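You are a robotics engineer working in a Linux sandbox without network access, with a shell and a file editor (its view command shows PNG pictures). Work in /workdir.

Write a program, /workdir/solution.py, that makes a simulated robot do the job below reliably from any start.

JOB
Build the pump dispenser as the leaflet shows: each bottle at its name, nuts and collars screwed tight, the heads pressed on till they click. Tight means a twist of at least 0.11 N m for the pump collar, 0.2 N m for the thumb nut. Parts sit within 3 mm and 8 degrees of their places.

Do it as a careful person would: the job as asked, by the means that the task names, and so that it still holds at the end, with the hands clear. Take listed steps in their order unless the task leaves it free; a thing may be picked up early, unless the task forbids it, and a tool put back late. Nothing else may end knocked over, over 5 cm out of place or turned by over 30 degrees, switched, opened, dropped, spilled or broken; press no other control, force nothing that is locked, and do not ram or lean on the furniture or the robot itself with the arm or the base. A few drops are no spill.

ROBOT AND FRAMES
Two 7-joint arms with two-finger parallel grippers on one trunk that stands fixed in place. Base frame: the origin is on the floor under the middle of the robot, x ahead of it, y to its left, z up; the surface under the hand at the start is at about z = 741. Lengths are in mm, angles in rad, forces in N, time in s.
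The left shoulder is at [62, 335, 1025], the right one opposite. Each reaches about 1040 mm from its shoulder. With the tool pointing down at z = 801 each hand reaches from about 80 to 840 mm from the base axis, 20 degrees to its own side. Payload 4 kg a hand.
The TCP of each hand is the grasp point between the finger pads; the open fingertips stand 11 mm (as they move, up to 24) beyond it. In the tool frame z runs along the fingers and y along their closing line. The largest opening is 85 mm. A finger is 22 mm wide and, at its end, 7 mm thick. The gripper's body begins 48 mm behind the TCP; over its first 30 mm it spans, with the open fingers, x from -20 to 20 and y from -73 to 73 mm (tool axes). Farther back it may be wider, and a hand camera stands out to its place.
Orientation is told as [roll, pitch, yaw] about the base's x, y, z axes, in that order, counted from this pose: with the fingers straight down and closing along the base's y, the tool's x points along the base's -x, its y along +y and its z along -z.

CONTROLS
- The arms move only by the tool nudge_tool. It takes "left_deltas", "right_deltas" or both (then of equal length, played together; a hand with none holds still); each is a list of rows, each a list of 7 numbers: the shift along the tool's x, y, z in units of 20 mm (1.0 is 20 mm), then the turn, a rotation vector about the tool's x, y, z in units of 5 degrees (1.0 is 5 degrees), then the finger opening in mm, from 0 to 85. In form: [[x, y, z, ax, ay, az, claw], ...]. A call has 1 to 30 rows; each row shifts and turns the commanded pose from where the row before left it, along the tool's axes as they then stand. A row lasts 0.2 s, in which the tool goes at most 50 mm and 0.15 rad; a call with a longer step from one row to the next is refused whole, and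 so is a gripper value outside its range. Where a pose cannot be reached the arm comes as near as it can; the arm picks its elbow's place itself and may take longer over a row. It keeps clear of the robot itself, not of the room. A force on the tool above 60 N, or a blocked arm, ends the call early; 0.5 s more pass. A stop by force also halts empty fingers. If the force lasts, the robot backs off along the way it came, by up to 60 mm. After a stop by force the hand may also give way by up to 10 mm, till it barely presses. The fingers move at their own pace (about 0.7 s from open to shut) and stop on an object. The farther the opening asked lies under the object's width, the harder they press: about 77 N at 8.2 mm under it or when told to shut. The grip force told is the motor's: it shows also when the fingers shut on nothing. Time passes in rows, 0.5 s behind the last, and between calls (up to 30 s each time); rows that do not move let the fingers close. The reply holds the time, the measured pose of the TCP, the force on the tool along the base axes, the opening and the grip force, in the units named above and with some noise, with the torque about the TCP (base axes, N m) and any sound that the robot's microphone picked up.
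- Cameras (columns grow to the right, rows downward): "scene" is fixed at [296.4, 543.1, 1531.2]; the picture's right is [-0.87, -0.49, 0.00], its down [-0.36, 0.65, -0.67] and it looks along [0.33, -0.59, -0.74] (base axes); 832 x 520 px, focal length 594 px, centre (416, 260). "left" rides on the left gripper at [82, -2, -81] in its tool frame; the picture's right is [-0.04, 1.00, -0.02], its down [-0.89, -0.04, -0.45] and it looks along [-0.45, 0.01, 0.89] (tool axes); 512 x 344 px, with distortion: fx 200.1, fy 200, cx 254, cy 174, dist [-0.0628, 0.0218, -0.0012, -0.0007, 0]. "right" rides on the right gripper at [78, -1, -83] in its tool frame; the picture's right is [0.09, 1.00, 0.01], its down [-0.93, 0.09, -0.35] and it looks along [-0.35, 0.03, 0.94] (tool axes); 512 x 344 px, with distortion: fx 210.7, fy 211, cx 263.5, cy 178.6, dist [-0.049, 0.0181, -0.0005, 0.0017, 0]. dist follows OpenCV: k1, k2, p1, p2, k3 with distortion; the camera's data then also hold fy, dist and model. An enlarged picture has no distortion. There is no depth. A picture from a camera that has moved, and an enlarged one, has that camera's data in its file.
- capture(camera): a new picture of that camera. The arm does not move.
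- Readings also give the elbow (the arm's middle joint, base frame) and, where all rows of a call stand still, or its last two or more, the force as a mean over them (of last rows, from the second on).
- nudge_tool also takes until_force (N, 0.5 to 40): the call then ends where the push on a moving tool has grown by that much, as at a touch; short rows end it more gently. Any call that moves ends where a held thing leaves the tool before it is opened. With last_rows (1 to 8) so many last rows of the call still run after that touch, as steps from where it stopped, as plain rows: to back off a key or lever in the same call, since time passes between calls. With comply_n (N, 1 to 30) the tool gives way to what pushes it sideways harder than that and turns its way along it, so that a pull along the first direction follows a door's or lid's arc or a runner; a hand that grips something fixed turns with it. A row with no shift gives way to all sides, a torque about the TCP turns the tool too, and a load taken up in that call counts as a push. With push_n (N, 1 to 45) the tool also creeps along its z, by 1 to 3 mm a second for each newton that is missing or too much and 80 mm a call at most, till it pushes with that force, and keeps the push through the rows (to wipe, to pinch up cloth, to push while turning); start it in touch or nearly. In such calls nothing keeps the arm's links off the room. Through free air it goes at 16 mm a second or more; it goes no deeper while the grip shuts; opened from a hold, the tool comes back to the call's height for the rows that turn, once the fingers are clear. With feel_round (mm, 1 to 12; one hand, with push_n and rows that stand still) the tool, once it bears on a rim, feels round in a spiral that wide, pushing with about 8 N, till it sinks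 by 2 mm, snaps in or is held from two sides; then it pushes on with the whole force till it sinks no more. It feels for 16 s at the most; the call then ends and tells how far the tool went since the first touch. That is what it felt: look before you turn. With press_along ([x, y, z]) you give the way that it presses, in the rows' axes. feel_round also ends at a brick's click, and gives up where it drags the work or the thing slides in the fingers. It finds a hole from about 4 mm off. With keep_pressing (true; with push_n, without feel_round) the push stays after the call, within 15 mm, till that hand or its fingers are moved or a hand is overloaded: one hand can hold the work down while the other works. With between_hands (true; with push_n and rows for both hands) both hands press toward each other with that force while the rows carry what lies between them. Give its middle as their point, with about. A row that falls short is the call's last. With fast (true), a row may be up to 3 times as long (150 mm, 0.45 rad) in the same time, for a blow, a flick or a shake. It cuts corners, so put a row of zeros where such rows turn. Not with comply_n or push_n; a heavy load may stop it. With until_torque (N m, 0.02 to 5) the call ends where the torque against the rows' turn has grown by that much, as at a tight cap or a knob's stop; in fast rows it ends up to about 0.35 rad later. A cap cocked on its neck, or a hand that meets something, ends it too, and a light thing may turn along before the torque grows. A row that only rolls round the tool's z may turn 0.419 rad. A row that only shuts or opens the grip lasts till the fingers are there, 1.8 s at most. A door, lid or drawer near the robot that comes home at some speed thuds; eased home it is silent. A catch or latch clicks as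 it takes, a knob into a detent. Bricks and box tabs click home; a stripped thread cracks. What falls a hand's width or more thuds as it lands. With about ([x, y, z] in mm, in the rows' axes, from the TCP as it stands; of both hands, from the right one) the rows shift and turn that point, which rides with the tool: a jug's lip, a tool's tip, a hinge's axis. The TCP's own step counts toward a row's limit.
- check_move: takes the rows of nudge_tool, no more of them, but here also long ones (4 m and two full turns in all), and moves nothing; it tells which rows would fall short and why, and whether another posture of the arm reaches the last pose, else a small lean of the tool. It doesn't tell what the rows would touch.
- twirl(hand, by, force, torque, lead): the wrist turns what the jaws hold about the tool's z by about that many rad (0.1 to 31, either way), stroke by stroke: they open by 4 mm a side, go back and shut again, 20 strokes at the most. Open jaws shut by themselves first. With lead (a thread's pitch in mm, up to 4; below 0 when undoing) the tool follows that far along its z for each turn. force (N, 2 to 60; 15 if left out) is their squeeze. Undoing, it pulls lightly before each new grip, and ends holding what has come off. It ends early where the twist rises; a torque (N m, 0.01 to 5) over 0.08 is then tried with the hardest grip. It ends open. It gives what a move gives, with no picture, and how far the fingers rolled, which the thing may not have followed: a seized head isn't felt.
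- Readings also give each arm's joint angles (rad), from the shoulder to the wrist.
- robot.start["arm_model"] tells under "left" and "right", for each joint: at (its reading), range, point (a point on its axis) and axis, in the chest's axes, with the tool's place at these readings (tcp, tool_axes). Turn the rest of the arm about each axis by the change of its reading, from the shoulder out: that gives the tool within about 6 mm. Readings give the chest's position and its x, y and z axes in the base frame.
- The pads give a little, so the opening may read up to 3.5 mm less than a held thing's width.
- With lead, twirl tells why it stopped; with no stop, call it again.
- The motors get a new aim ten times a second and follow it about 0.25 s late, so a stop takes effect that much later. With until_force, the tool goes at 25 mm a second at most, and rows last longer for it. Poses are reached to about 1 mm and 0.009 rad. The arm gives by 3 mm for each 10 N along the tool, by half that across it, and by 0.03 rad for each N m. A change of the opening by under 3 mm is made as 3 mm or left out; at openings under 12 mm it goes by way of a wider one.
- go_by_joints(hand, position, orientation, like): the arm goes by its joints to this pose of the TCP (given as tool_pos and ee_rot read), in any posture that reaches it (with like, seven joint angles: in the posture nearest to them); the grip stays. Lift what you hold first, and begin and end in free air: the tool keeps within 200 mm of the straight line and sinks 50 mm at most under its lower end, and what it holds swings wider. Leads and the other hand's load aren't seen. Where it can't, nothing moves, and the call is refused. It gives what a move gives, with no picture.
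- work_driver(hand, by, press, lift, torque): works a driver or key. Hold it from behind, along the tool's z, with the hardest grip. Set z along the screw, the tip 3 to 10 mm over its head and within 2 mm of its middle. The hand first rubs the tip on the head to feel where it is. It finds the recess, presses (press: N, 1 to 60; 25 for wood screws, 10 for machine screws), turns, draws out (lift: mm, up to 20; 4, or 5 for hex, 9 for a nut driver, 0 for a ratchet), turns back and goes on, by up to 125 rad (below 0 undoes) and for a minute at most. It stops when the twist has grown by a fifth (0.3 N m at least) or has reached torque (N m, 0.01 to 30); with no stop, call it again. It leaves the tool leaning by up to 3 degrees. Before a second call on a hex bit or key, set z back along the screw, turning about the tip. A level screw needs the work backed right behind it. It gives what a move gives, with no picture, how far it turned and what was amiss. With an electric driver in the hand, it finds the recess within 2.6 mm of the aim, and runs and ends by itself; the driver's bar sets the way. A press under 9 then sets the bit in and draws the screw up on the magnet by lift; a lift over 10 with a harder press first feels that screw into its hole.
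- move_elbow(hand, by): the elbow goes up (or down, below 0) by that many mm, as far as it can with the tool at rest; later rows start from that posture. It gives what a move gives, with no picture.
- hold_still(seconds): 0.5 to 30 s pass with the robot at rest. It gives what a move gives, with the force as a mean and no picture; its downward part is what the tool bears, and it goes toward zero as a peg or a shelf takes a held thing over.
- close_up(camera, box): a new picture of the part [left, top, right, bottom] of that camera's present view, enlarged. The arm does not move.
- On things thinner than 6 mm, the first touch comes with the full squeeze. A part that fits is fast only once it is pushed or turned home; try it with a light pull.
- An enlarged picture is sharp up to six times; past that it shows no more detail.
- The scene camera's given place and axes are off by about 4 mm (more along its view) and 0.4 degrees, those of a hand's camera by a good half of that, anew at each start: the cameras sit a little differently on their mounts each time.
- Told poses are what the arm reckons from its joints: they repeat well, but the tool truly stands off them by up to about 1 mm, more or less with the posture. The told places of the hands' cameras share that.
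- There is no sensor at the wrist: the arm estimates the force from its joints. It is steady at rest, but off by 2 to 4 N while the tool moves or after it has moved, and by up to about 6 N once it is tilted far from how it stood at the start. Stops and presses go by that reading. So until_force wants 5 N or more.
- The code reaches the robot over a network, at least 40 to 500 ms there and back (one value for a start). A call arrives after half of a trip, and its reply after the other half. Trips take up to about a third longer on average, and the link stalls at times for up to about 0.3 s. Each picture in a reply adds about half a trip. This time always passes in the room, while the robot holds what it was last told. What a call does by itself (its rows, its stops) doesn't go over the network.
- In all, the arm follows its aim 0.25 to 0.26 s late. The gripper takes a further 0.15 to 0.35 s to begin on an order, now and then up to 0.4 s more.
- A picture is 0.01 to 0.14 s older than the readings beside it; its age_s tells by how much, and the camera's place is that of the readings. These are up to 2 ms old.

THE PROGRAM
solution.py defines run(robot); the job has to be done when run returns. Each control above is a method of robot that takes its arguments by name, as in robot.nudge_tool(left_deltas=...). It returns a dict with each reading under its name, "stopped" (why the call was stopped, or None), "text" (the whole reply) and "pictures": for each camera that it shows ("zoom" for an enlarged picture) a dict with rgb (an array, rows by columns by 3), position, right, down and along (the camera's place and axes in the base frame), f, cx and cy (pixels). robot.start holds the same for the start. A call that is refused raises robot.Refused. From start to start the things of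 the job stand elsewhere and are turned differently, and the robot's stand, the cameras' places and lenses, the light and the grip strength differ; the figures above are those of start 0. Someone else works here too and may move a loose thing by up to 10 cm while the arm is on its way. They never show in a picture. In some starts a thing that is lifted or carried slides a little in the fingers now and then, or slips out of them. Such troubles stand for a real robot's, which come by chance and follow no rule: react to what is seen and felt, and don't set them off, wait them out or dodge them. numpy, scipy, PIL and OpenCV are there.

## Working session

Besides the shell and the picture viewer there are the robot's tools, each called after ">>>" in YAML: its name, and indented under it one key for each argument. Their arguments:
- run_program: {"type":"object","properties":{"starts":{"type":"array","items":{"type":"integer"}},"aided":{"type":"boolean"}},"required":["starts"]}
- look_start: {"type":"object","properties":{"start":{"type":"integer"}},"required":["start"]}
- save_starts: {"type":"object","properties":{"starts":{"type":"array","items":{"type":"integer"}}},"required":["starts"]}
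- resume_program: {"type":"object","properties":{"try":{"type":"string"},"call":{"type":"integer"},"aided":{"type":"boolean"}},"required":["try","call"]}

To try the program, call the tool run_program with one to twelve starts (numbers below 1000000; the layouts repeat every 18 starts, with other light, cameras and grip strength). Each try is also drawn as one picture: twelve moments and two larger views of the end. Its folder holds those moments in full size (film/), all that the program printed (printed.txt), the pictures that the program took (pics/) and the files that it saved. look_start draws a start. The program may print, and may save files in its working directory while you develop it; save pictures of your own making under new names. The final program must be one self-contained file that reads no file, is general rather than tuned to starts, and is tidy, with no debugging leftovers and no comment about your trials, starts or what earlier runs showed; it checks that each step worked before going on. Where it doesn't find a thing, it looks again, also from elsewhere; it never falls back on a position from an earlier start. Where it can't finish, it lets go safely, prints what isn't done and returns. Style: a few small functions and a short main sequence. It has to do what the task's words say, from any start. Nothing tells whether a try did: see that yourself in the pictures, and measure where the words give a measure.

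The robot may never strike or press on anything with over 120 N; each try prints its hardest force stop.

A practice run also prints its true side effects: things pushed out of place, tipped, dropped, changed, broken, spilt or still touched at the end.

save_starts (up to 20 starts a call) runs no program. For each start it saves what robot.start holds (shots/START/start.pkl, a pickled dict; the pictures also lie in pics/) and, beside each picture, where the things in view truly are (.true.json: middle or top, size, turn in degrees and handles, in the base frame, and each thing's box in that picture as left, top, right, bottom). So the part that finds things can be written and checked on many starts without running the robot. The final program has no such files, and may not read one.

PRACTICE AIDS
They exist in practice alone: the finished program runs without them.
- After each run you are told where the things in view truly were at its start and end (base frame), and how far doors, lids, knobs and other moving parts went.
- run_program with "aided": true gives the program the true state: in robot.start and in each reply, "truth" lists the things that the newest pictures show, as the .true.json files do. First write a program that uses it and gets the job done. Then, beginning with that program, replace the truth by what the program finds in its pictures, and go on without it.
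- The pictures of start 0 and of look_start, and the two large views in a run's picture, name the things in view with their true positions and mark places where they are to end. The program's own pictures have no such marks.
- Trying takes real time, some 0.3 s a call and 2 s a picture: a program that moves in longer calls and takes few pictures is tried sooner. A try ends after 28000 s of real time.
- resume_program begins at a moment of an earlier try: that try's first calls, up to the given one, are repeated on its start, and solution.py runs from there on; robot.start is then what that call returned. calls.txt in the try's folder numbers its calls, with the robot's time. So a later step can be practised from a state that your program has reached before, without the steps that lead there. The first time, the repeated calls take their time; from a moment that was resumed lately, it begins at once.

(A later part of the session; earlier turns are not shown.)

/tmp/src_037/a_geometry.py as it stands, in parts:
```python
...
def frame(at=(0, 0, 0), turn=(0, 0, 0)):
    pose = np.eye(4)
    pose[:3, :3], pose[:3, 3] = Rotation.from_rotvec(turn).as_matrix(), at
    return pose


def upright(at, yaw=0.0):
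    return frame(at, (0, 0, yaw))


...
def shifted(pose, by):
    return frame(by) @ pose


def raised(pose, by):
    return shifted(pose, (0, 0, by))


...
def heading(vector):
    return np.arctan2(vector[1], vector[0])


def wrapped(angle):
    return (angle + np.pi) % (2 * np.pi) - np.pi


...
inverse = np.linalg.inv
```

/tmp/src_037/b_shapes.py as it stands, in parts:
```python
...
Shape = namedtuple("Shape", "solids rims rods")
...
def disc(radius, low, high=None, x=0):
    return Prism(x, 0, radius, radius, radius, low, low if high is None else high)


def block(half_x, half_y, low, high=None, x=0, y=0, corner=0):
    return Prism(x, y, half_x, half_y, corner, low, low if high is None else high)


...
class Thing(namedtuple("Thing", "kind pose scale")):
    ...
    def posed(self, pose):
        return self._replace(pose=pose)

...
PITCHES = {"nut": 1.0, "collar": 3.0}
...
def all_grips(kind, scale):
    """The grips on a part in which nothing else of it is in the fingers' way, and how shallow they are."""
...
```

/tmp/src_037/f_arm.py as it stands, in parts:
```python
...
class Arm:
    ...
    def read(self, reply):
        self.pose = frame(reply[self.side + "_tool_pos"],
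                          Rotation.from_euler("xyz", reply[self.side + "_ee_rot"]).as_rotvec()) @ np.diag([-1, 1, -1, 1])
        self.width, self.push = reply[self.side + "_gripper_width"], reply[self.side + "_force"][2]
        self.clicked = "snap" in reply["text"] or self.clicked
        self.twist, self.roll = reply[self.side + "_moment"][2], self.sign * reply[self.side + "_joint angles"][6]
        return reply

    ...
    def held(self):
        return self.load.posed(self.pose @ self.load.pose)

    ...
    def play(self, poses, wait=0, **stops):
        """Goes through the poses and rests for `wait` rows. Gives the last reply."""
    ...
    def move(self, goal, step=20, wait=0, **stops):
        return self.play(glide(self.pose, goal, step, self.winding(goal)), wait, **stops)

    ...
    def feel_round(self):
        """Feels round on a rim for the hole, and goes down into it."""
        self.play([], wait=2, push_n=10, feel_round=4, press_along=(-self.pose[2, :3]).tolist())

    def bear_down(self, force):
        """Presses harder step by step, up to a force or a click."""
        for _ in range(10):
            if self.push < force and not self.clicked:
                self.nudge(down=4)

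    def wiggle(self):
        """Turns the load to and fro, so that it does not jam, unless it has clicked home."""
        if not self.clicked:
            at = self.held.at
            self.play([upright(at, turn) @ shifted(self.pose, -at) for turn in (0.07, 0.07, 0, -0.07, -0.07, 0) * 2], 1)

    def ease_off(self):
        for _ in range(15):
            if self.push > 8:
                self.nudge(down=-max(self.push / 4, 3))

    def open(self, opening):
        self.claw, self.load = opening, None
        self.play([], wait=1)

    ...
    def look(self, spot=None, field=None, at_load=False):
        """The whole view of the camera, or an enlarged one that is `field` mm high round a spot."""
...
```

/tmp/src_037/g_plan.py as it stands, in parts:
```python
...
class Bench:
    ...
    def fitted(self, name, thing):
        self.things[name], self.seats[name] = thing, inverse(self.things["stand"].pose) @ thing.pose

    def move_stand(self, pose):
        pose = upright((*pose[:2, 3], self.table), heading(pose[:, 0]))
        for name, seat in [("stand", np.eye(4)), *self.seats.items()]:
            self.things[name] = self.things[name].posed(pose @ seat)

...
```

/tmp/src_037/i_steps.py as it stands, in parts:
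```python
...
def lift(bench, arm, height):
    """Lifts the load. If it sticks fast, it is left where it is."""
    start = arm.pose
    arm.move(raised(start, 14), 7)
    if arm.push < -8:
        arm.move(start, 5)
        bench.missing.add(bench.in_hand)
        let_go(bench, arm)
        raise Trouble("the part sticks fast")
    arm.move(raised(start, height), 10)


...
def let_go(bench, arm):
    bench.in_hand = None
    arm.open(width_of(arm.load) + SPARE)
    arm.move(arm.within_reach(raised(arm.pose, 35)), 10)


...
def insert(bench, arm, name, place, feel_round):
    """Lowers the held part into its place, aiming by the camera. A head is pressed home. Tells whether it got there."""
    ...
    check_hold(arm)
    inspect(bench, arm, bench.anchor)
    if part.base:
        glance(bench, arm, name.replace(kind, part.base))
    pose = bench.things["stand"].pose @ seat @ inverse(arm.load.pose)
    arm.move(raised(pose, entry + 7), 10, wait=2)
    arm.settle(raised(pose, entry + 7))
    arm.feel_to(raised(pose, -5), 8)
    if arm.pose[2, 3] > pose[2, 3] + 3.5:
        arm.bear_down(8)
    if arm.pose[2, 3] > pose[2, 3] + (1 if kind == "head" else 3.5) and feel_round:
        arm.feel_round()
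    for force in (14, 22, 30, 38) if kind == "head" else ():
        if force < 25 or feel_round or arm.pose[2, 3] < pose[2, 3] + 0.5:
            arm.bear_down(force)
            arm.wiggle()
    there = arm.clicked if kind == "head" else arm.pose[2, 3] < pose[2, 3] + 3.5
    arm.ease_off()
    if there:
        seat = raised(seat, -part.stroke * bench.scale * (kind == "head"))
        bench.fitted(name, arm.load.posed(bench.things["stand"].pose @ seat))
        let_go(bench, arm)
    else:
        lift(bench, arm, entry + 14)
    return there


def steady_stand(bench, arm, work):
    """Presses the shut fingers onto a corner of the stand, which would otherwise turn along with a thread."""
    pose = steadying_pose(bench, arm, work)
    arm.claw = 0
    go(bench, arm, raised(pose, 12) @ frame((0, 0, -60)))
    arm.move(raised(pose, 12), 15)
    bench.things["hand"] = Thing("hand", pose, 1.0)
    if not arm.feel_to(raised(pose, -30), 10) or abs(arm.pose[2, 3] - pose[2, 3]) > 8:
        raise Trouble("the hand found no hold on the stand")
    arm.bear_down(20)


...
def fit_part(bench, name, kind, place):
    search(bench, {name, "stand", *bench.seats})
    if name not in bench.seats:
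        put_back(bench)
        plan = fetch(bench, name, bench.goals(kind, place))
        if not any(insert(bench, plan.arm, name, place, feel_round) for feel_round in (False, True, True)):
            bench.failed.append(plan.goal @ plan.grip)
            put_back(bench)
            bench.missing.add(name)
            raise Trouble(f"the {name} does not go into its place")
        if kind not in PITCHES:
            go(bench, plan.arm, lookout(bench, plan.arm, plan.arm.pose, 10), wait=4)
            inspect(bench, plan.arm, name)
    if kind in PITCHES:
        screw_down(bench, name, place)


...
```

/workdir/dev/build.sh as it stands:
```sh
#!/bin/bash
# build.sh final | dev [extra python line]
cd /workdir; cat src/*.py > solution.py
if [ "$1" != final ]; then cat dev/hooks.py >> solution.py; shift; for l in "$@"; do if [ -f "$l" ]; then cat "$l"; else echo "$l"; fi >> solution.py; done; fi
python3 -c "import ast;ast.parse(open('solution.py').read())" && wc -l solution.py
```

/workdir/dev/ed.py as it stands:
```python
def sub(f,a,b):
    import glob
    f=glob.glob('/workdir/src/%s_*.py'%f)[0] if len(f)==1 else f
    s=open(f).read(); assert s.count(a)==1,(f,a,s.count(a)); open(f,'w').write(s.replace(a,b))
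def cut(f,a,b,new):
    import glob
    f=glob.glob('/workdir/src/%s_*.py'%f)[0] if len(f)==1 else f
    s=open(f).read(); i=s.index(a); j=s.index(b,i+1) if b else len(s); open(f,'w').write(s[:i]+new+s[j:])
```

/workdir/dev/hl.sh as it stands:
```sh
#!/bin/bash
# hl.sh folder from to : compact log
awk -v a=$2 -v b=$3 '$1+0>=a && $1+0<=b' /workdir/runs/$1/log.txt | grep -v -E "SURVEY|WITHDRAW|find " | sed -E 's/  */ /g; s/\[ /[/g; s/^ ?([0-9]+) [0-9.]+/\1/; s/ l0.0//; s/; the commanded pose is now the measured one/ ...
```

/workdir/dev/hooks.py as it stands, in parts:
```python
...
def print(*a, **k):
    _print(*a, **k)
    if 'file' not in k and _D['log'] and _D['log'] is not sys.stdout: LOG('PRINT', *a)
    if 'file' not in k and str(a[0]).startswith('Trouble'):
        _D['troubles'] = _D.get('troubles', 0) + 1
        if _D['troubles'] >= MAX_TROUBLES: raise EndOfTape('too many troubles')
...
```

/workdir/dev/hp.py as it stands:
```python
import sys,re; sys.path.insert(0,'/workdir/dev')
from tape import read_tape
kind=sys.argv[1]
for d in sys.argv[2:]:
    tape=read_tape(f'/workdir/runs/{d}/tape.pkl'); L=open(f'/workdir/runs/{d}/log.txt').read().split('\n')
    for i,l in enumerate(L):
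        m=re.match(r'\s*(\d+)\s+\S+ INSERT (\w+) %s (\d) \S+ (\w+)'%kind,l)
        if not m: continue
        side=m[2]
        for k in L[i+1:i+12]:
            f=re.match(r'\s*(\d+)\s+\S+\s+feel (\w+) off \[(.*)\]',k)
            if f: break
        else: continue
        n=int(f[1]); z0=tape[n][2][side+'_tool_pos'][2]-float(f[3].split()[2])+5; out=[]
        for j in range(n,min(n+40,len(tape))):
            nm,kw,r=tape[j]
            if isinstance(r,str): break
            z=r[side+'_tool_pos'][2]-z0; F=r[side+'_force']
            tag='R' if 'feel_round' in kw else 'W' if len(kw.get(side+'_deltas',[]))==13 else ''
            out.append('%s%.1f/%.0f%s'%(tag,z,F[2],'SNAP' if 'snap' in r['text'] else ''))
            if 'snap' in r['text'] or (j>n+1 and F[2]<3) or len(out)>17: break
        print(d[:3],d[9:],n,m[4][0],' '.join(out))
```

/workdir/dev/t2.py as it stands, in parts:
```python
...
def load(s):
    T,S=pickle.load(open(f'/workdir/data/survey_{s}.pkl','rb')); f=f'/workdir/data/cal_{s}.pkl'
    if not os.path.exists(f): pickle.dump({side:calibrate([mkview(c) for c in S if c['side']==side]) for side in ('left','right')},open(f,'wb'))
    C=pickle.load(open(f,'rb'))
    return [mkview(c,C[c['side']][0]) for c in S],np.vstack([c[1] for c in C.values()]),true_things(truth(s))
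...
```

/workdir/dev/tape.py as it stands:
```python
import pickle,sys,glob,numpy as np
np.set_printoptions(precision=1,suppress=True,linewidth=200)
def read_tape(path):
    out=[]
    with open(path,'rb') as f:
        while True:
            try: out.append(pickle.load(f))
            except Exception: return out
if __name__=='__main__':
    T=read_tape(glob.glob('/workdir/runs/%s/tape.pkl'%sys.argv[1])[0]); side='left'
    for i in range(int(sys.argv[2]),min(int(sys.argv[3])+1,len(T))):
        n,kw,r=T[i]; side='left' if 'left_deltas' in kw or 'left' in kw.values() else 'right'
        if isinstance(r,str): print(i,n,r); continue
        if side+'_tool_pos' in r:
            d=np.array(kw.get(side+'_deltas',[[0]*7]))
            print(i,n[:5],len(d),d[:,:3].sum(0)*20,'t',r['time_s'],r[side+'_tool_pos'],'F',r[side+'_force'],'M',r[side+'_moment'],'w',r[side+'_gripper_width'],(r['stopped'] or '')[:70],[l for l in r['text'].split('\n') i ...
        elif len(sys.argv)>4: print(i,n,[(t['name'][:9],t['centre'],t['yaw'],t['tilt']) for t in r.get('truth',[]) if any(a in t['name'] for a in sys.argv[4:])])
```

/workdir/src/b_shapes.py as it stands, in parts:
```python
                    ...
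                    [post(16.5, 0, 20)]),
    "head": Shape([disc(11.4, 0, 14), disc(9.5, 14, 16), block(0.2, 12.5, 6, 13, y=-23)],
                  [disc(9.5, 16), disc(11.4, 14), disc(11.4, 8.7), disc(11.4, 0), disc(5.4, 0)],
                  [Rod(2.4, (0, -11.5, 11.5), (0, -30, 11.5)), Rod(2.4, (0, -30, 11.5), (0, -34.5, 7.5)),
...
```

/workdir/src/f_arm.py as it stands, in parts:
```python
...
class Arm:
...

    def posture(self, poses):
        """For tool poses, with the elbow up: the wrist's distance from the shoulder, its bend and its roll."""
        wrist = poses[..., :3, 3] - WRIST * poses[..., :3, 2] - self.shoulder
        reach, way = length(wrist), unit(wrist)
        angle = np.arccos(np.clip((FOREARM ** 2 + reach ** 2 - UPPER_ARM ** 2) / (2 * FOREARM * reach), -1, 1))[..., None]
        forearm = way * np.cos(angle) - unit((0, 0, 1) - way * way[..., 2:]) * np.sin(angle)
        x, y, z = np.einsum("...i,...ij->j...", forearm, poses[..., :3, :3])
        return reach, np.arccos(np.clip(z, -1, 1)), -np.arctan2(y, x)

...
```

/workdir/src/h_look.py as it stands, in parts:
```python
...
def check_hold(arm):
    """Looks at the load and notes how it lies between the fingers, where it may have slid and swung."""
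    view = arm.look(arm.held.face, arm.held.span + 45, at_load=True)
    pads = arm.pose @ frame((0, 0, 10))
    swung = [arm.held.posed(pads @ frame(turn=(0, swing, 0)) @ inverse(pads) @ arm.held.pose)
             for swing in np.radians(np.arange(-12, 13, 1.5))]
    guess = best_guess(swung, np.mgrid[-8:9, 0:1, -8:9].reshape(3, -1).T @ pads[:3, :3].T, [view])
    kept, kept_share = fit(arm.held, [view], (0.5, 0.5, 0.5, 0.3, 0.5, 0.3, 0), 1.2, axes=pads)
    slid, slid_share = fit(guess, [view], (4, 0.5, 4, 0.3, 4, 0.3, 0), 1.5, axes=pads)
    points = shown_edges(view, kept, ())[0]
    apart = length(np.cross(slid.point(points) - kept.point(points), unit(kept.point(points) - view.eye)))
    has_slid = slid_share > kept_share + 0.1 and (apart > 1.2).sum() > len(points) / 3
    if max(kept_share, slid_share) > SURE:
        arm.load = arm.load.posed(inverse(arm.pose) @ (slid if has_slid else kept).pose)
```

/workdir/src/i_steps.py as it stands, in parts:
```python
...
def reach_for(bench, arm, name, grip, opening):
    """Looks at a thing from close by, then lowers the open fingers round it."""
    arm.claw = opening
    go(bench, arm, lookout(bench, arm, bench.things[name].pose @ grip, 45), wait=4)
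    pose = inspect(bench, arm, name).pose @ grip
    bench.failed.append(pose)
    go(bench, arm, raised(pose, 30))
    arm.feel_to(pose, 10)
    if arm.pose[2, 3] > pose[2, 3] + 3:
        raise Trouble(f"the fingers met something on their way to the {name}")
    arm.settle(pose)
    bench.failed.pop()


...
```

```bash
cd /workdir && cat dev/ed.py && python3 - <<'E'
exec(open('dev/ed.py').read())
sub('h','''    """Looks at the load and notes how it lies between the fingers, where it may have slid and swung."""
    view = arm.look(arm.held.face, arm.held.span + 45, at_load=True)
    pads = arm.pose @ frame((0, 0, 10))
    swung = [arm.held.posed(pads @ frame(turn=(0, swing, 0)) @ inverse(pads) @ arm.held.pose)
             for swing in np.radians(np.arange(-12, 13, 1.5))]
''','''    """Looks at the load and notes how it lies between the fingers, where it may have slid and swung."""
    if arm.load.kind == "head":  # it mirrors the hand and cannot be told from it, so it is placed by feel
        return
    view = arm.look(arm.held.face, arm.held.span + 45, at_load=True)
    pads, most = arm.pose @ frame((0, 0, 10)), 3 if arm.load.kind in PITCHES else 12
    swung = [arm.held.posed(pads @ frame(turn=(0, swing, 0)) @ inverse(pads) @ arm.held.pose)
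             for swing in np.radians(np.arange(-most, most + 1, 1.5))]
''')
sub('f','''push_n=10, feel_round=4,''','''push_n=10, feel_round=5,''')
cut('f','    def wiggle(self):','    def ease_off(self):','''    def press_home(self):
        """Presses the load down ever harder, turning it to and fro so that it does not jam. Tells whether it clicked."""
        for force in (14, 22, 30, 38):
            self.bear_down(force)
            if not self.clicked:
                at = self.held.at
                self.play([upright(at, turn) @ shifted(self.pose, -at) for turn in (0.07, 0.07, 0, -0.07, -0.07, 0) * 2], 1)
        self.ease_off()
        return self.clicked

''')
sub('i','''    """Lifts the load. If it sticks fast, it is left where it is."""
    start = arm.pose
    arm.move(raised(start, 14), 7)
    if arm.push < -8:
        arm.move(start, 5)
        bench.missing.add(bench.in_hand)
        let_go(bench, arm)
''','''    """Lifts the load. If it sticks fast, it is left where it is; a head that does is half on, and is pressed home."""
    start = arm.pose
    arm.move(raised(start, 14), 7)
    if arm.push < -8:
        arm.clicked = False
        arm.move(start, 5)
        if arm.load.kind == "head" and arm.press_home():
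            bench.fitted(bench.in_hand, arm.held)
        else:
            bench.missing.add(bench.in_hand)
        let_go(bench, arm)
''')
cut('i','    if arm.pose[2, 3] > pose[2, 3] + 3.5:\n        arm.bear_down(8)','def steady_stand','''    if arm.pose[2, 3] > pose[2, 3] + 3.5:
        arm.bear_down(8)
    if feel_round and (arm.pose[2, 3] > pose[2, 3] + 3.5 or kind == "head" and not arm.clicked):
        arm.feel_round()
    there = arm.pose[2, 3] < pose[2, 3] + 3.5 and (kind != "head" or arm.press_home())
    arm.ease_off()
    if there:
        bench.move_stand(shifted(bench.things["stand"].pose, (arm.pose - pose)[:3, 3]))
        seat = raised(seat, -part.stroke * bench.scale * (kind == "head"))
        bench.fitted(name, arm.load.posed(bench.things["stand"].pose @ seat))
        let_go(bench, arm)
    else:
        lift(bench, arm, entry + 14)
    return there


''')
sub('i','''        if not any(insert(bench, plan.arm, name, place, feel_round) for feel_round in (False, True, True)):
''','''        tries = (True,) if kind == "head" else (False, True, True)
        if not any(insert(bench, plan.arm, name, place, feel_round) for feel_round in tries):
''')
E
sed -n '/^def insert/,/^def steady/p' src/i_steps.py | tail -24; sed -n '/def bear_down/,/def open/p' src/f_arm.py
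```

```text
def sub(f,a,b):
    import glob
    f=glob.glob('/workdir/src/%s_*.py'%f)[0] if len(f)==1 else f
    s=open(f).read(); assert s.count(a)==1,(f,a,s.count(a)); open(f,'w').write(s.replace(a,b))
def cut(f,a,b,new):
    import glob
    f=glob.glob('/workdir/src/%s_*.py'%f)[0] if len(f)==1 else f
    s=open(f).read(); i=s.index(a); j=s.index(b,i+1) if b else len(s); open(f,'w').write(s[:i]+new+s[j:])
    inspect(bench, arm, bench.anchor)
    if part.base:
        glance(bench, arm, name.replace(kind, part.base))
    pose = bench.things["stand"].pose @ seat @ inverse(arm.load.pose)
    arm.move(raised(pose, entry + 7), 10, wait=2)
    arm.settle(raised(pose, entry + 7))
    arm.feel_to(raised(pose, -5), 8)
    if arm.pose[2, 3] > pose[2, 3] + 3.5:
        arm.bear_down(8)
    if feel_round and (arm.pose[2, 3] > pose[2, 3] + 3.5 or kind == "head" and not arm.clicked):
        arm.feel_round()
    there = arm.pose[2, 3] < pose[2, 3] + 3.5 and (kind != "head" or arm.press_home())
    arm.ease_off()
    if there:
        bench.move_stand(shifted(bench.things["stand"].pose, (arm.pose - pose)[:3, 3]))
        seat = raised(seat, -part.stroke * bench.scale * (kind == "head"))
        bench.fitted(name, arm.load.posed(bench.things["stand"].pose @ seat))
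        let_go(bench, arm)
    else:
        lift(bench, arm, entry + 14)
    return there


def steady_stand(bench, arm, work):
    def bear_down(self, force):
        """Presses harder step by step, up to a force or a click."""
        for _ in range(10):
            if self.push < force and not self.clicked:
                self.nudge(down=4)

    def press_home(self):
        """Presses the load down ever harder, turning it to and fro so that it does not jam. Tells whether it clicked."""
        for force in (14, 22, 30, 38):
            self.bear_down(force)
            if not self.clicked:
                at = self.held.at
                self.play([upright(at, turn) @ shifted(self.pose, -at) for turn in (0.07, 0.07, 0, -0.07, -0.07, 0) * 2], 1)
        self.ease_off()
        return self.clicked

    def ease_off(self):
        for _ in range(15):
            if self.push > 8:
                self.nudge(down=-max(self.push / 4, 3))

    def open(self, opening):
```

```bash
cd /workdir && python3 - <<'E'
exec(open('dev/ed.py').read())
sub('f','''    def posture(self, poses):''','''    def above(self, pose):
        return self.pose[2, 3] - pose[2, 3]

    def posture(self, poses):''')
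sub('i','''    if arm.pose[2, 3] > pose[2, 3] + 3:
''','''    if arm.above(pose) > 3:
''')
sub('i','''    if arm.pose[2, 3] > pose[2, 3] + 3.5:
        arm.bear_down(8)
    if feel_round and (arm.pose[2, 3] > pose[2, 3] + 3.5 or kind == "head" and not arm.clicked):
        arm.feel_round()
    there = arm.pose[2, 3] < pose[2, 3] + 3.5 and (kind != "head" or arm.press_home())
''','''    if arm.above(pose) > 3.5:
        arm.bear_down(8)
    if feel_round and (arm.above(pose) > 3.5 or kind == "head" and not arm.clicked):
        arm.feel_round()
    there = arm.clicked or -9 < arm.above(pose) < 3.5 and (kind != "head" or arm.press_home())
''')
E
cp -r src /tmp/src_039; dev/build.sh dev "MAX_TROUBLES=6"; cat dev/sum.sh
```

```text
1786 solution.py
#!/bin/bash
# sum.sh folder [from-call] [to-call]
awk -v a=${2:-0} -v b=${3:-99999} '$1+0>=a && $1+0<=b || $1+0==0' /workdir/runs/$1/log.txt | grep -E "DROP|TRUTH|Trouble|DONE|GAVE|suspects|PICK|SET_|END|Error|RAKE|REFUSED| ! " | grep -v "on purpose" | sed -E 's/  */ /g; s/^ ?([0-9]+) [0-9.]+/\1/; s/([0-9]{2})\.[0-9]/\1/g; s/(refill|dip tube) //; s/(\|[^|]*)\|.*/\1/' | cut -c1-150
```

>>> run_program:
  starts: [30,33,42,43]
  aided: true

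```text
start 30: the program ran to its end; ended at 1860 s after 632 calls; force stops 0; side effects: none; picture: runs/039_start30/film.png
truly, at the start (base frame, mm): dispenser stand middle [712.0, 81.0, 795.0], turned -101.0 degrees; shampoo refill bottle middle [595.0, 439.0, 790.0], turned -135.0 degrees; dip tube pump middle [852.0, -134.0, 804.0], turned -19.0 degrees; conditioner refill bottle middle [692.0, 411.0, 790.0], turned -96.0 degrees; dip tube pump middle [848.0, -181.0, 804.0], turned 128.0 degrees; body wash refill bottle middle [724.0, 267.0, 790.0], turned -43.0 degrees; dip tube pump middle [843.0, -228.0, 804.0], turned -163.0 degrees; locking bar middle [503.0, 249.0, 743.0], turned 59.0 degrees; pump collar middle [742.0, -224.0, 742.0], turned -96.0 degrees; pump head middle [731.0, -164.0, 739.0], turned 127.0 degrees; pump collar middle [568.0, -77.0, 742.0], turned -87.0 degrees; pump head middle [621.0, 240.0, 739.0], turned -80.0 degrees; pump collar middle [676.0, -203.0, 742.0], turned -88.0 degrees; pump head middle [453.0, -165.0, 739.0], turned -106.0 degrees; thumb nut middle [613.0, 299.0, 738.0], turned -63.0 degrees; thumb nut middle [468.0, -95.0, 738.0], turned -64.0 degrees
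truly, at the end (base frame, mm): dispenser stand middle [680.0, 66.0, 795.0], turned -113.0 degrees; shampoo refill bottle middle [703.0, 120.0, 804.0], turned -115.0 degrees; dip tube pump middle [704.0, 120.0, 828.0], turned 10.0 degrees; conditioner refill bottle middle [680.0, 66.0, 804.0], turned -114.0 degrees; dip tube pump middle [681.0, 66.0, 828.0], turned 148.0 degrees; body wash refill bottle middle [657.0, 12.0, 804.0], turned -115.0 degrees; locking bar middle [680.0, 66.0, 842.0], turned 67.0 degrees; pump collar middle [657.0, 12.0, 858.0], turned 125.0 degrees; pump head middle [646.0, 20.0, 889.0], turned -124.0 degrees; pump collar middle [703.0, 120.0, 858.0], turned 134.0 degrees; pump head middle [692.0, 125.0, 889.0], turned -112.0 degrees; pump collar middle [680.0, 66.0, 858.0], turned 166.0 degrees; pump head middle [670.0, 71.0, 889.0], turned -112.0 degrees; thumb nut middle [725.0, 171.0, 853.0], turned -42.0 degrees; thumb nut middle [635.0, -38.0, 853.0], turned -44.0 degrees; bar rest middle [519.0, 239.0, 738.0], turned -92.0 degrees
Trouble: the nut 2 is not where it was
The dispenser is built.

start 33: the program ran to its end; ended at 1587 s after 580 calls; force stops 0; side effects: none; picture: runs/039_start33/film.png
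truly, at the start (base frame, mm): dispenser stand middle [716.0, -114.0, 799.0], turned -123.0 degrees; shampoo refill bottle middle [838.0, 254.0, 795.0], turned -137.0 degrees; dip tube pump middle [752.0, -370.0, 808.0], turned 170.0 degrees; conditioner refill bottle middle [831.0, 55.0, 795.0], turned -85.0 degrees; dip tube pump middle [748.0, -414.0, 808.0], turned 28.0 degrees; body wash refill bottle middle [738.0, 237.0, 795.0], turned -73.0 degrees; dip tube pump middle [744.0, -458.0, 808.0], turned 99.0 degrees; locking bar middle [504.0, 84.0, 755.0], turned -130.0 degrees; pump collar middle [543.0, -165.0, 749.0], turned -107.0 degrees; pump head middle [556.0, -286.0, 747.0], turned -126.0 degrees; pump collar middle [692.0, 54.0, 749.0], turned -97.0 degrees; pump head middle [752.0, -297.0, 747.0], turned -169.0 degrees; pump collar middle [694.0, -317.0, 749.0], turned -94.0 degrees; pump head middle [654.0, -442.0, 747.0], turned -120.0 degrees; thumb nut middle [469.0, -272.0, 746.0], turned -152.0 degrees; thumb nut middle [713.0, 125.0, 746.0], turned -143.0 degrees
truly, at the end (base frame, mm): dispenser stand middle [635.0, -90.0, 799.0], turned -102.0 degrees; shampoo refill bottle middle [648.0, -36.0, 808.0], turned -102.0 degrees; dip tube pump middle [648.0, -35.0, 830.0], turned -148.0 degrees; conditioner refill bottle middle [636.0, -91.0, 808.0], turned -103.0 degrees; dip tube pump middle [636.0, -91.0, 830.0], turned 47.0 degrees; body wash refill bottle middle [623.0, -144.0, 808.0], turned -102.0 degrees; dip tube pump middle [623.0, -143.0, 830.0], turned 127.0 degrees; locking bar middle [636.0, -90.0, 844.0], turned -102.0 degrees; pump collar middle [636.0, -91.0, 859.0], turned -142.0 degrees; pump head middle [637.0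, -32.0, 889.0], turned -103.0 degrees; pump collar middle [648.0, -36.0, 859.0], turned 49.0 degrees; pump head middle [625.0, -89.0, 888.0], turned -101.0 degrees; pump collar middle [623.0, -144.0, 859.0], turned -84.0 degrees; pump head middle [612.0, -141.0, 889.0], turned -102.0 degrees; thumb nut middle [613.0, -195.0, 854.0], turned -134.0 degrees; thumb nut middle [658.0, 15.0, 854.0], turned -141.0 degrees
The dispenser is built.

start 42: the program ran to its end; ended at 1547 s after 577 calls; force stops 0; side effects: none; picture: runs/039_start42/film.png
truly, at the start (base frame, mm): dispenser stand middle [722.0, -103.0, 801.0], turned -110.0 degrees; shampoo refill bottle middle [749.0, 102.0, 796.0], turned -75.0 degrees; dip tube pump middle [790.0, -297.0, 812.0], turned 160.0 degrees; conditioner refill bottle middle [786.0, 256.0, 796.0], turned 88.0 degrees; dip tube pump middle [773.0, -345.0, 812.0], turned 175.0 degrees; body wash refill bottle middle [862.0, 273.0, 796.0], turned 93.0 degrees; dip tube pump middle [757.0, -394.0, 812.0], turned 152.0 degrees; locking bar middle [607.0, 153.0, 748.0], turned 88.0 degrees; pump collar middle [691.0, 108.0, 743.0], turned -91.0 degrees; pump head middle [527.0, -233.0, 741.0], turned -98.0 degrees; pump collar middle [712.0, -293.0, 743.0], turned -113.0 degrees; pump head middle [586.0, -309.0, 741.0], turned -79.0 degrees; pump collar middle [647.0, -458.0, 743.0], turned -127.0 degrees; pump head middle [726.0, 271.0, 741.0], turned 51.0 degrees; thumb nut middle [572.0, -166.0, 740.0], turned -89.0 degrees; thumb nut middle [500.0, -408.0, 740.0], turned -108.0 degrees
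truly, at the end (base frame, mm): dispenser stand middle [661.0, -60.0, 801.0], turned -91.0 degrees; shampoo refill bottle middle [662.0, 5.0, 811.0], turned -91.0 degrees; dip tube pump middle [661.0, 5.0, 838.0], turned -165.0 degrees; conditioner refill bottle middle [661.0, -59.0, 811.0], turned 89.0 degrees; dip tube pump middle [661.0, -58.0, 838.0], turned -152.0 degrees; body wash refill bottle middle [660.0, -124.0, 811.0], turned 89.0 degrees; dip tube pump middle [661.0, -125.0, 838.0], turned 176.0 degrees; locking bar middle [660.0, -59.0, 854.0], turned 89.0 degrees; pump collar middle [662.0, 5.0, 870.0], turned 80.0 degrees; pump head middle [648.0, -58.0, 905.0], turned -90.0 degrees; pump collar middle [661.0, -59.0, 870.0], turned 87.0 degrees; pump head middle [648.0, -125.0, 905.0], turned -91.0 degrees; pump collar middle [660.0, -124.0, 870.0], turned 89.0 degrees; pump head middle [648.0, 7.0, 906.0], turned -97.0 degrees; thumb nut middle [663.0, 65.0, 865.0], turned -61.0 degrees; thumb nut middle [659.0, -184.0, 865.0], turned -33.0 degrees
The dispenser is built.

start 43: the program ran to its end; ended at 1991 s after 631 calls; force stops 0; side effects: none; picture: runs/039_start43/film.png
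truly, at the start (base frame, mm): dispenser stand middle [698.0, -95.0, 797.0], turned -98.0 degrees; shampoo refill bottle middle [735.0, 98.0, 793.0], turned -101.0 degrees; dip tube pump middle [776.0, -328.0, 807.0], turned 115.0 degrees; conditioner refill bottle middle [809.0, 151.0, 793.0], turned 105.0 degrees; dip tube pump middle [761.0, -372.0, 807.0], turned 65.0 degrees; body wash refill bottle middle [688.0, 220.0, 793.0], turned 64.0 degrees; dip tube pump middle [746.0, -415.0, 807.0], turned -109.0 degrees; locking bar middle [545.0, 137.0, 748.0], turned 65.0 degrees; pump collar middle [605.0, -195.0, 745.0], turned -105.0 degrees; pump head middle [515.0, -237.0, 743.0], turned -99.0 degrees; pump collar middle [744.0, 155.0, 745.0], turned -102.0 degrees; pump head middle [648.0, -321.0, 743.0], turned 122.0 degrees; pump collar middle [567.0, -415.0, 745.0], turned -105.0 degrees; pump head middle [661.0, -414.0, 743.0], turned 78.0 degrees; thumb nut middle [648.0, 123.0, 742.0], turned -116.0 degrees; thumb nut middle [547.0, -353.0, 742.0], turned -121.0 degrees
truly, at the end (base frame, mm): dispenser stand middle [675.0, -86.0, 797.0], turned -84.0 degrees; shampoo refill bottle middle [670.0, -29.0, 806.0], turned -84.0 degrees; dip tube pump middle [671.0, -29.0, 830.0], turned 148.0 degrees; conditioner refill bottle middle [676.0, -87.0, 806.0], turned 96.0 degrees; dip tube pump middle [676.0, -87.0, 830.0], turned 101.0 degrees; body wash refill bottle middle [680.0, -143.0, 806.0], turned 96.0 degrees; dip tube pump middle [679.0, -143.0, 830.0], turned -109.0 degrees; locking bar middle [676.0, -86.0, 844.0], turned 96.0 degrees; pump collar middle [676.0, -87.0, 859.0], turned 152.0 degrees; pump head middle [659.0, -31.0, 890.0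], turned -84.0 degrees; pump collar middle [670.0, -29.0, 859.0], turned 140.0 degrees; pump head middle [664.0, -89.0, 890.0], turned -82.0 degrees; pump collar middle [680.0, -143.0, 859.0], turned -178.0 degrees; pump head middle [668.0, -144.0, 890.0], turned -82.0 degrees; thumb nut middle [664.0, 25.0, 855.0], turned -143.0 degrees; thumb nut middle [686.0, -197.0, 855.0], turned -145.0 degrees
Trouble: the nut 2 is not where it was
The dispenser is built.
```

```bash
cd /workdir; python3 dev/hp.py head 039_start30 039_start33 039_start42 039_start43; for s in 30 42; do n=$(grep -m1 "FIT_PART head 1" runs/039_start$s/log.txt | awk '{print $1}'); dev/hl.sh 039_start$s $n 700 | grep -v nudges | cut -c1-140; done
```

```text
039 30 583 T -1.6/8 R-6.1/4SNAP
039 30 603 T -1.6/6 R-6.0/1SNAP
039 30 625 T -2.4/3 R-6.0/0SNAP
039 33 521 T 0.3/8 R-1.8/10 -1.8/14 W-4.5/12SNAP
039 33 547 T 1.1/8 R-6.2/1SNAP
039 33 568 T 0.0/2 R-2.0/10 -2.0/13 -5.0/16SNAP
039 42 520 T 0.0/6 R-4.7/3SNAP
039 42 541 T -0.4/4 R-3.8/6 -3.9/11 -6.3/13SNAP
039 42 564 T 0.0/5 R-2.6/4 -2.9/9 -3.7/14 -6.3/16SNAP
039 43 549 T 2.2/0 R0.8/6 0.6/11 -0.2/15 W-1.9/13 -2.0/18 -2.1/22 -5.9/23SNAP
039 43 582 T -0.1/6 R-0.0/8 -0.2/12 -1.7/16 W-2.8/13 -2.8/18 -3.0/22 W-6.5/21SNAP
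039 43 614 T 0.6/6 R0.0/8 -0.3/13 -0.6/17 W-2.2/14 -2.2/19 -2.4/24 W-6.9/20SNAP
565 see collar@[656. 12.7 846.7] y-8.1 moved [0.1 1.1 0. ] 0.0 share 0.85
565 FIT_PART head 1 head -60
565 PICK_UP head 1 left side75 tilt7
568 see head@[633. 243.3 730.9] y-80.7 moved [1.1 -0.2 0. ] 0.5 share 0.77
570 feel False off [-0.5 0.1 0.6] push 0.7
573 shut 22.5 at [631.2 242.9 757.9] roll 0.1
576 INSERT left head 1 -60 True
578 see bar@[680.6 67.5 837.6] y67.0 moved [1.5 0.5 0. ] 0.0 share 0.62
579 see collar@[703.5 121.4 846.8] y-8.0 moved [-0.2 -0.4 0. ] 0.0 share 0.91
583 feel False off [1.4 0.1 3.4] push 7.5
584 round ['the left tool went since the first touch: [0.1, -0.1, -3.6]']
584 ! nudge_tool stopped in row 2 (left hand): it sank and bears again, or is held from two sides ['heard: snap']
588 see head@[704.1 121.6 881. ] y-111.5 moved [-0.2 0.1 0. ] 1.5 share 0.74
588 FIT_PART head 2 head 0
588 PICK_UP head 2 left side75 tilt7
590 see head@[465.4 -167.9 730.9] y-106.9 moved [0.9 0.8 0. ] 0.2 share 0.69
592 feel False off [0.4 -0.5 0.7] push 1.4
595 shut 22.5 at [462.8 -166.7 758.1] roll -0.3
598 INSERT left head 2 0 True
600 see bar@[680.8 68.1 837.6] y66.9 moved [-0.2 0.9 0. ] -0.1 share 0.73
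601 see collar@[680.4 67.4 846.8] y21.9 moved [-0.4 -0.8 0. ] 0.0 share 0.89
603 feel False off [0.7 -0.4 3.4] push 5.7
604 round ['the left tool went since the first touch: [0.5, 0.0, -4.4]']
604 ! nudge_tool stopped in row 2 (left hand): it sank and bears again, or is held from two sides ['heard: snap']
608 see head@[681.4 67.2 881. ] y-111.1 moved [-0.1 0.3 0. ] 2.0 share 0.70
608 FIT_PART head 3 head 60
608 PICK_UP head 3 right side-135 tilt15
611 see head@[721.1 -170.8 730.9] y127.6 moved [0.8 -0. 0. ] 0.7 share 0.83
613 feel False off [-0.8 -0.2 -0. ] push -1.9
615 shut 22.0 at [716.7 -170.4 759.1] roll 0.4
618 INSERT right head 3 60 True
620 see bar@[679.1 65.9 837.6] y66.9 moved [-2.2 -1.3 0. ] 0.0 share 0.76
621 see collar@[656.2 12.2 846.7] y-8.1 moved [0.2 0.6 0. ] 0.0 share 0.95
625 feel False off [0.1 -0.2 2.6] push 3.1
626 round ['the right tool went since the first touch: [0.8, 0.0, -1.3]']
626 ! nudge_tool stopped in row 2 (right hand): it sank and bears again, or is held from two sides ['heard: snap']
630 see head@[655.7 13. 881. ] y-124.7 moved [-0.9 1.4 0. ] -11.7 share 0.83
630 PARK
632 PRINT The dispenser is built.
632 END real 2788
501 see collar@[657.6 -125.1 860.4] y28.7 moved [0.9 0.2 0. ] 0.0 share 0.63
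501 FIT_PART head 1 head -60
501 PICK_UP head 1 left side45 tilt7
504 see head@[715. 279.1 731.6] y50.0 moved [0.8 1.6 0. ] -4.3 share 0.75
506 feel False off [-0.4 0.7 -1.3] push 1.4
509 shut 24.3 at [715.3 277. 759.1] roll -1.5
512 INSERT left head 1 -60 True
515 see bar@[659.5 -62.2 847.5] y88.5 moved [0.4 -1.1 0. ] -0.2 share 0.89
516 see collar@[661.8 0.6 860.1] y-16.5 moved [0.6 -1.2 0. ] 0.0 share 0.70
520 feel False off [0. 0.2 5. ] push 5.6
521 round ['the left tool went since the first touch: [0.8, 0.5, -4.5]']
521 ! nudge_tool stopped in row 2 (left hand): it sank and bears again, or is held from two sides ['heard: snap']
525 see head@[661.1 2.1 894.5] y-96.4 moved [-1.6 0.9 0. ] -4.9 share 0.80
525 FIT_PART head 2 head 0
525 PICK_UP head 2 right side90 tilt0
528 see head@[538.2 -233.1 731.6] y-97.0 moved [-0.1 0.4 0. ] -0.2 share 0.69
530 feel False off [0.2 0.1 0.2] push -0.8
531 shut 24.3 at [538.3 -233.1 757.9] roll 0.3
534 INSERT right head 2 0 True
536 see bar@[658.1 -61.5 847.5] y89.0 moved [-1.3 0.5 0. ] 0.5 share 0.61
537 see collar@[659.9 -59.9 860.3] y14.0 moved [1.9 1.6 0. ] 0.0 share 0.67
541 feel False off [0.5 0.1 4.6] push 4.3
542 round ['the right tool went since the first touch: [-3.3, 4.3, -3.2]']
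544 ! nudge_tool None ['heard: snap']
550 see head@[656.7 -53.8 894.5] y-91.4 moved [-0.7 1.3 0. ] -0.4 share 0.68
550 FIT_PART head 3 head 60
550 PICK_UP head 3 right side90 tilt0
552 see head@[597.2 -304.4 731.6] y-78.5 moved [-1.4 0.6 0. ] 1.6 share 0.71
554 feel False off [0.2 -0.4 1. ] push -1.5
556 shut 24.3 at [597.1 -304.6 757.8] roll -0.1
559 INSERT right head 3 60 True
561 see bar@[654.9 -56.5 847.5] y88.7 moved [-1.8 -2.7 0. ] -0.3 share 0.52
562 see collar@[654.8 -119.8 860.4] y28.7 moved [1.4 0.8 0. ] 0.0 share 0.58
564 feel False off [0.7 0.1 5. ] push 4.7
565 round ['the right tool went since the first touch: [5.1, -5.7, -2.8]']
568 ! nudge_tool None ['heard: snap']
575 see head@[659.2 -122.9 894.5] y-89.9 moved [-1.3 2.2 0. ] 1.4 share 0.86
575 PARK
577 PRINT The dispenser is built.
577 END real 2323
```

```bash
cd /workdir && python3 - <<'E'
exec(open('dev/ed.py').read())
sub('b','''    "head": Shape([disc(11.4, 0, 14), disc(9.5, 14, 16), block(0.2, 12.5, 6, 13, y=-23)],
''','''    "head": Shape([disc(11.4, 0, 14), disc(9.5, 14, 16), block(0.2, 12.5, 6, 13, y=-23), block(2.6, 9, 11.5, y=-20)],
''')
sub('f','for turn in (0.07, 0.07, 0, -0.07, -0.07, 0) * 2], 1)','for turn in (0.05, 0.05, 0, -0.05, -0.05, 0) * 3], 1)')
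E
sed -i 's/==13 else/ in (13,19) else/' dev/hp.py
python3 - <<'E'
exec(open('/workdir/dev/lib.py').read())
for k in (.926,1.0,1.07):
    g,s=all_grips('head',k)
    W={}
    for x,sh in zip(g,s):
        side=round(np.degrees(wrapped(heading(x[:,1])+np.pi/2))); tilt=round(np.degrees(np.arctan2(x[2,0],-x[2,2])))
        if sh==0 and tilt in(-30,-15,0,15,30,45): W.setdefault(tilt,[]).append(side)
    print(k,W)
E
cat dev/sim_plan.py | head -60
```

```text
0.926 {-30: [45, 60, 75, 90, 105, 120, 135, -120, -105, -90, -75, -60], -15: [60, 75, 90, 105, 120, -120, -105, -90, -75, -60], 0: [60, 75, 90, 105, 120, -120, -105, -90, -75, -60], 15: [60, 75, 90, 105, 120, -120, -105, -90, -75, -60], 30: [60, 75, 90, 105, 120, -135, -120, -105, -90, -75, -60, -45], 45: [60, 75, 90, 105, 120, -135, -120, -105, -90, -75, -60, -45]}
1.0 {-30: [45, 60, 75, 90, 105, 120, 135, -120, -105, -90, -75, -60], -15: [60, 75, 90, 105, 120, -120, -105, -90, -75, -60], 0: [60, 75, 90, 105, 120, -120, -105, -90, -75, -60], 15: [60, 75, 90, 105, 120, -120, -105, -90, -75, -60], 30: [60, 75, 90, 105, 120, -135, -120, -105, -90, -75, -60, -45], 45: [60, 75, 90, 105, 120, -135, -120, -105, -90, -75, -60, -45]}
1.07 {-30: [60, 75, 90, 105, 120, -120, -105, -90, -75, -60], -15: [60, 75, 90, 105, 120, -120, -105, -90, -75, -60], 0: [60, 75, 90, 105, 120, -120, -105, -90, -75, -60], 15: [60, 75, 90, 105, 120, -120, -105, -90, -75, -60], 30: [60, 75, 90, 105, 120, -120, -105, -90, -75, -60], 45: [60, 75, 90, 105, 120, -135, -120, -105, -90, -75, -60, -45]}
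exec(open('/workdir/dev/lib.py').read())
class Fake:
    def __init__(s,n): s.start=pickle.load(open(f'/workdir/shots/{n}/start.pkl','rb'))
def bench_for(n):
    b=Bench(Fake(n)); TT=true_things(truth(n)); st=[t for t in TT if t.kind=='stand'][0]; b.table=st.at[2]; b.scale=st.scale; b.things['stand']=st
    for kind in PARTS:
        for i,t in enumerate(sorted((t for t in TT if t.kind==kind),key=lambda t:-t.at[1])):
            if kind not in('bar','pump'): t=t.posed(raised(t.pose,b.table-t.at[2]))
            b.things[f'{kind} {i+1}']=t
    p=[t.at for t in TT if t.kind=='pump']; b.things['rack']=Thing('rack',upright((*np.mean(p,0)[:2],b.table),heading(p[0]-p[1])),b.scale); b.bar_rest=b.things['bar 1'].at
    return b
if __name__=='__main__':
  for n in map(int,sys.argv[1:]):
    b=bench_for(n); st=b.things['stand']; t0=time.time(); o=overreach(b,[st.pose])[0]; print(n,'over %.0f'%o,end=' ')
    if o>0:
        p=better_stand_pose(b); b.move_stand(p); print('move',(p[:2,3]-st.at[:2]).round(),'%.0f'%np.degrees(b.things['stand'].yaw-st.yaw),'gap %.0f'%min(b.things['stand'].gap(t.point(skin(t.kind))) for t in b.others('stand')),end=' ')
    for kind,part in PARTS.items():
        print('|',kind,end=' ')
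        for i,x in enumerate(part.places):
            name=f'{kind} {i+1}'
            if name not in b.things: continue
            if kind=='bottle': x=part.places[(i+n)%3]
            goals=[b.seat(kind,x,part.stroke)@upright((0,0,0),a) for a in np.radians(part.turns)]
            for _ in range(3):
                try: plan,direct=plan_for(b,name,goals)
                except Trouble as e: print('FAIL',end=' '); break
                if not plan: print('NONE',end=' '); break
                print('%s%d%s'%(plan.arm.side[0],round(np.degrees(np.arcsin(plan.grip[2,0]))),'' if direct else '>'),end=' ')
                b.things[name]=b.things[name].posed(plan.goal)
                if direct: break
            b.fitted(name,b.things[name].posed(raised(goals[0],-part.stroke*b.scale)))
            if kind in PITCHES:
                w=b.things[name]; poses=screwing_poses(w); arm,helper=sorted(b.arms,key=lambda arm: arm.strain(poses).min()+9*(arm.sign*x>0))
                try: p=steadying_pose(b,helper,w); print('(%s%d,%d)'%(helper.side[0],np.degrees(np.arccos(-p[2,2])),Thing('twirl',upright(w.at),1).gap(apply(p,hand_points(0)),150)),end=' ')
                except Trouble: print('(FAIL)',end=' ')
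    print('t %.0f'%(time.time()-t0),flush=True)
```

```bash
cd /workdir && for s in 30 33 42 43; do echo == $s; grep -B1 -e "-> " runs/039_start$s/log.txt | grep -v '^--' | tr -s ' ' | cut -d' ' -f2,4- | paste - - | sed -E 's/nudges//' | awk '{n=NF; printf "%s (%d):",$1,n-4; for(i=(n>11?n-9:2);i<=n;i++) printf " %s",$i; print ""}'; grep -c INSERT runs/039_start$s/log.txt; grep -E " ! |REFUSED" runs/039_start$s/log.txt | grep -v snap | cut -c1-160; tail -1 runs/039_start$s/log.txt; done
```

```text
== 30
203 (21): 0.32 0.46 0.43 0.44 0.53 0.35 0.46 203 -> True
311 (10): -0.13 -0.21 0.34 0.48 0.53 0.29 0.65 311 -> True
437 (3): -0.12 0.17 0.87 437 -> True
489 (3): 0.00 0.38 1.01 489 -> True
556 (6): -0.31 0.16 0.43 0.48 0.61 0.80 556 -> True
17
 632 1859.8 END real 2788
== 33
205 (18): 0.20 -0.12 -0.03 0.25 0.51 0.52 0.62 205 -> True
271 (16): 0.37 0.27 0.45 0.48 0.41 0.40 0.55 271 -> True
390 (4): 0.06 0.19 0.58 0.68 390 -> True
441 (5): 0.13 0.11 0.49 0.60 0.73 441 -> True
494 (4): 0.17 0.07 0.54 0.69 494 -> True
15
 580 1587.1 END real 2774
== 42
215 (9): 0.06 0.22 0.26 0.14 0.60 0.52 0.59 215 -> True
273 (8): 0.12 0.49 0.31 0.09 0.63 0.35 0.68 273 -> True
387 (5): 0.04 0.09 0.10 0.73 1.12 387 -> True
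437 (3): 0.37 0.25 0.98 437 -> True
493 (4): 0.23 0.51 0.50 1.04 493 -> True
15
 577 1546.6 END real 2323
== 43
184 (8): -0.04 0.17 0.06 0.09 0.43 0.60 0.52 184 -> True
300 (18): 0.38 0.24 0.43 0.26 0.59 0.47 0.49 300 -> True
416 (4): 0.34 0.27 0.32 0.87 416 -> True
473 (5): 0.21 0.15 0.16 0.74 0.97 473 -> True
524 (4): 0.01 0.14 0.31 0.96 524 -> True
15
 631 1990.3 END real 3598
```

```bash
cd /workdir && sed -i 's/block(2.6, 9, 11.5, y=-20)/block(2.6, 9, 14, y=-20)/' src/b_shapes.py && grep -n INSERT runs/039_start30/log.txt | awk '{print $2,$6,$7,$9}' | paste -sd'|'; (python3 dev/sim_plan.py 0 1 2 3 4 5 6 7 8 > /tmp/p1.txt & python3 dev/sim_plan.py 9 10 11 12 13 14 15 16 17 > /tmp/p2.txt; wait); cat /tmp/p1.txt /tmp/p2.txt | sed -E 's/^([0-9]+) .*\| head/\1 head/'
```

```text
67 bottle 1 False|87 bottle 2 False|108 bottle 3 False|130 bar 1 False|152 nut 1 False|272 nut 2 False|331 pump 1 False|351 pump 2 False|371 pump 3 False|392 collar 1 False|404 collar 1 True|457 collar 2 False|507 collar 3 False|518 collar 3 True|576 head 1 True|598 head 2 True|618 head 3 True
0 head l-7 r7 r0 t 16
1 head l7 l15 r7 t 21
2 head l0 r0 r0 t 17
3 head NONE r0 r0 t 20
4 head l7 r7 r0 t 10
5 head r0 r0 r-15 t 13
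6 head l7 r0 r0 t 13
7 head r0 r0 r0 t 17
8 head l7 l7 r0 t 15
9 head r15> l7 r0 r0 t 14
10 head l-7 l15 r0 t 18
11 head l7 l7 r7 t 14
12 head l7 l7 r7 t 18
13 head l7 r15 r7 t 16
14 head NONE l22 r0 t 28
15 head r0 r15 r7 t 22
16 head l7 r0 r0 t 18
17 head l0 r0> l0 r7 t 21
```

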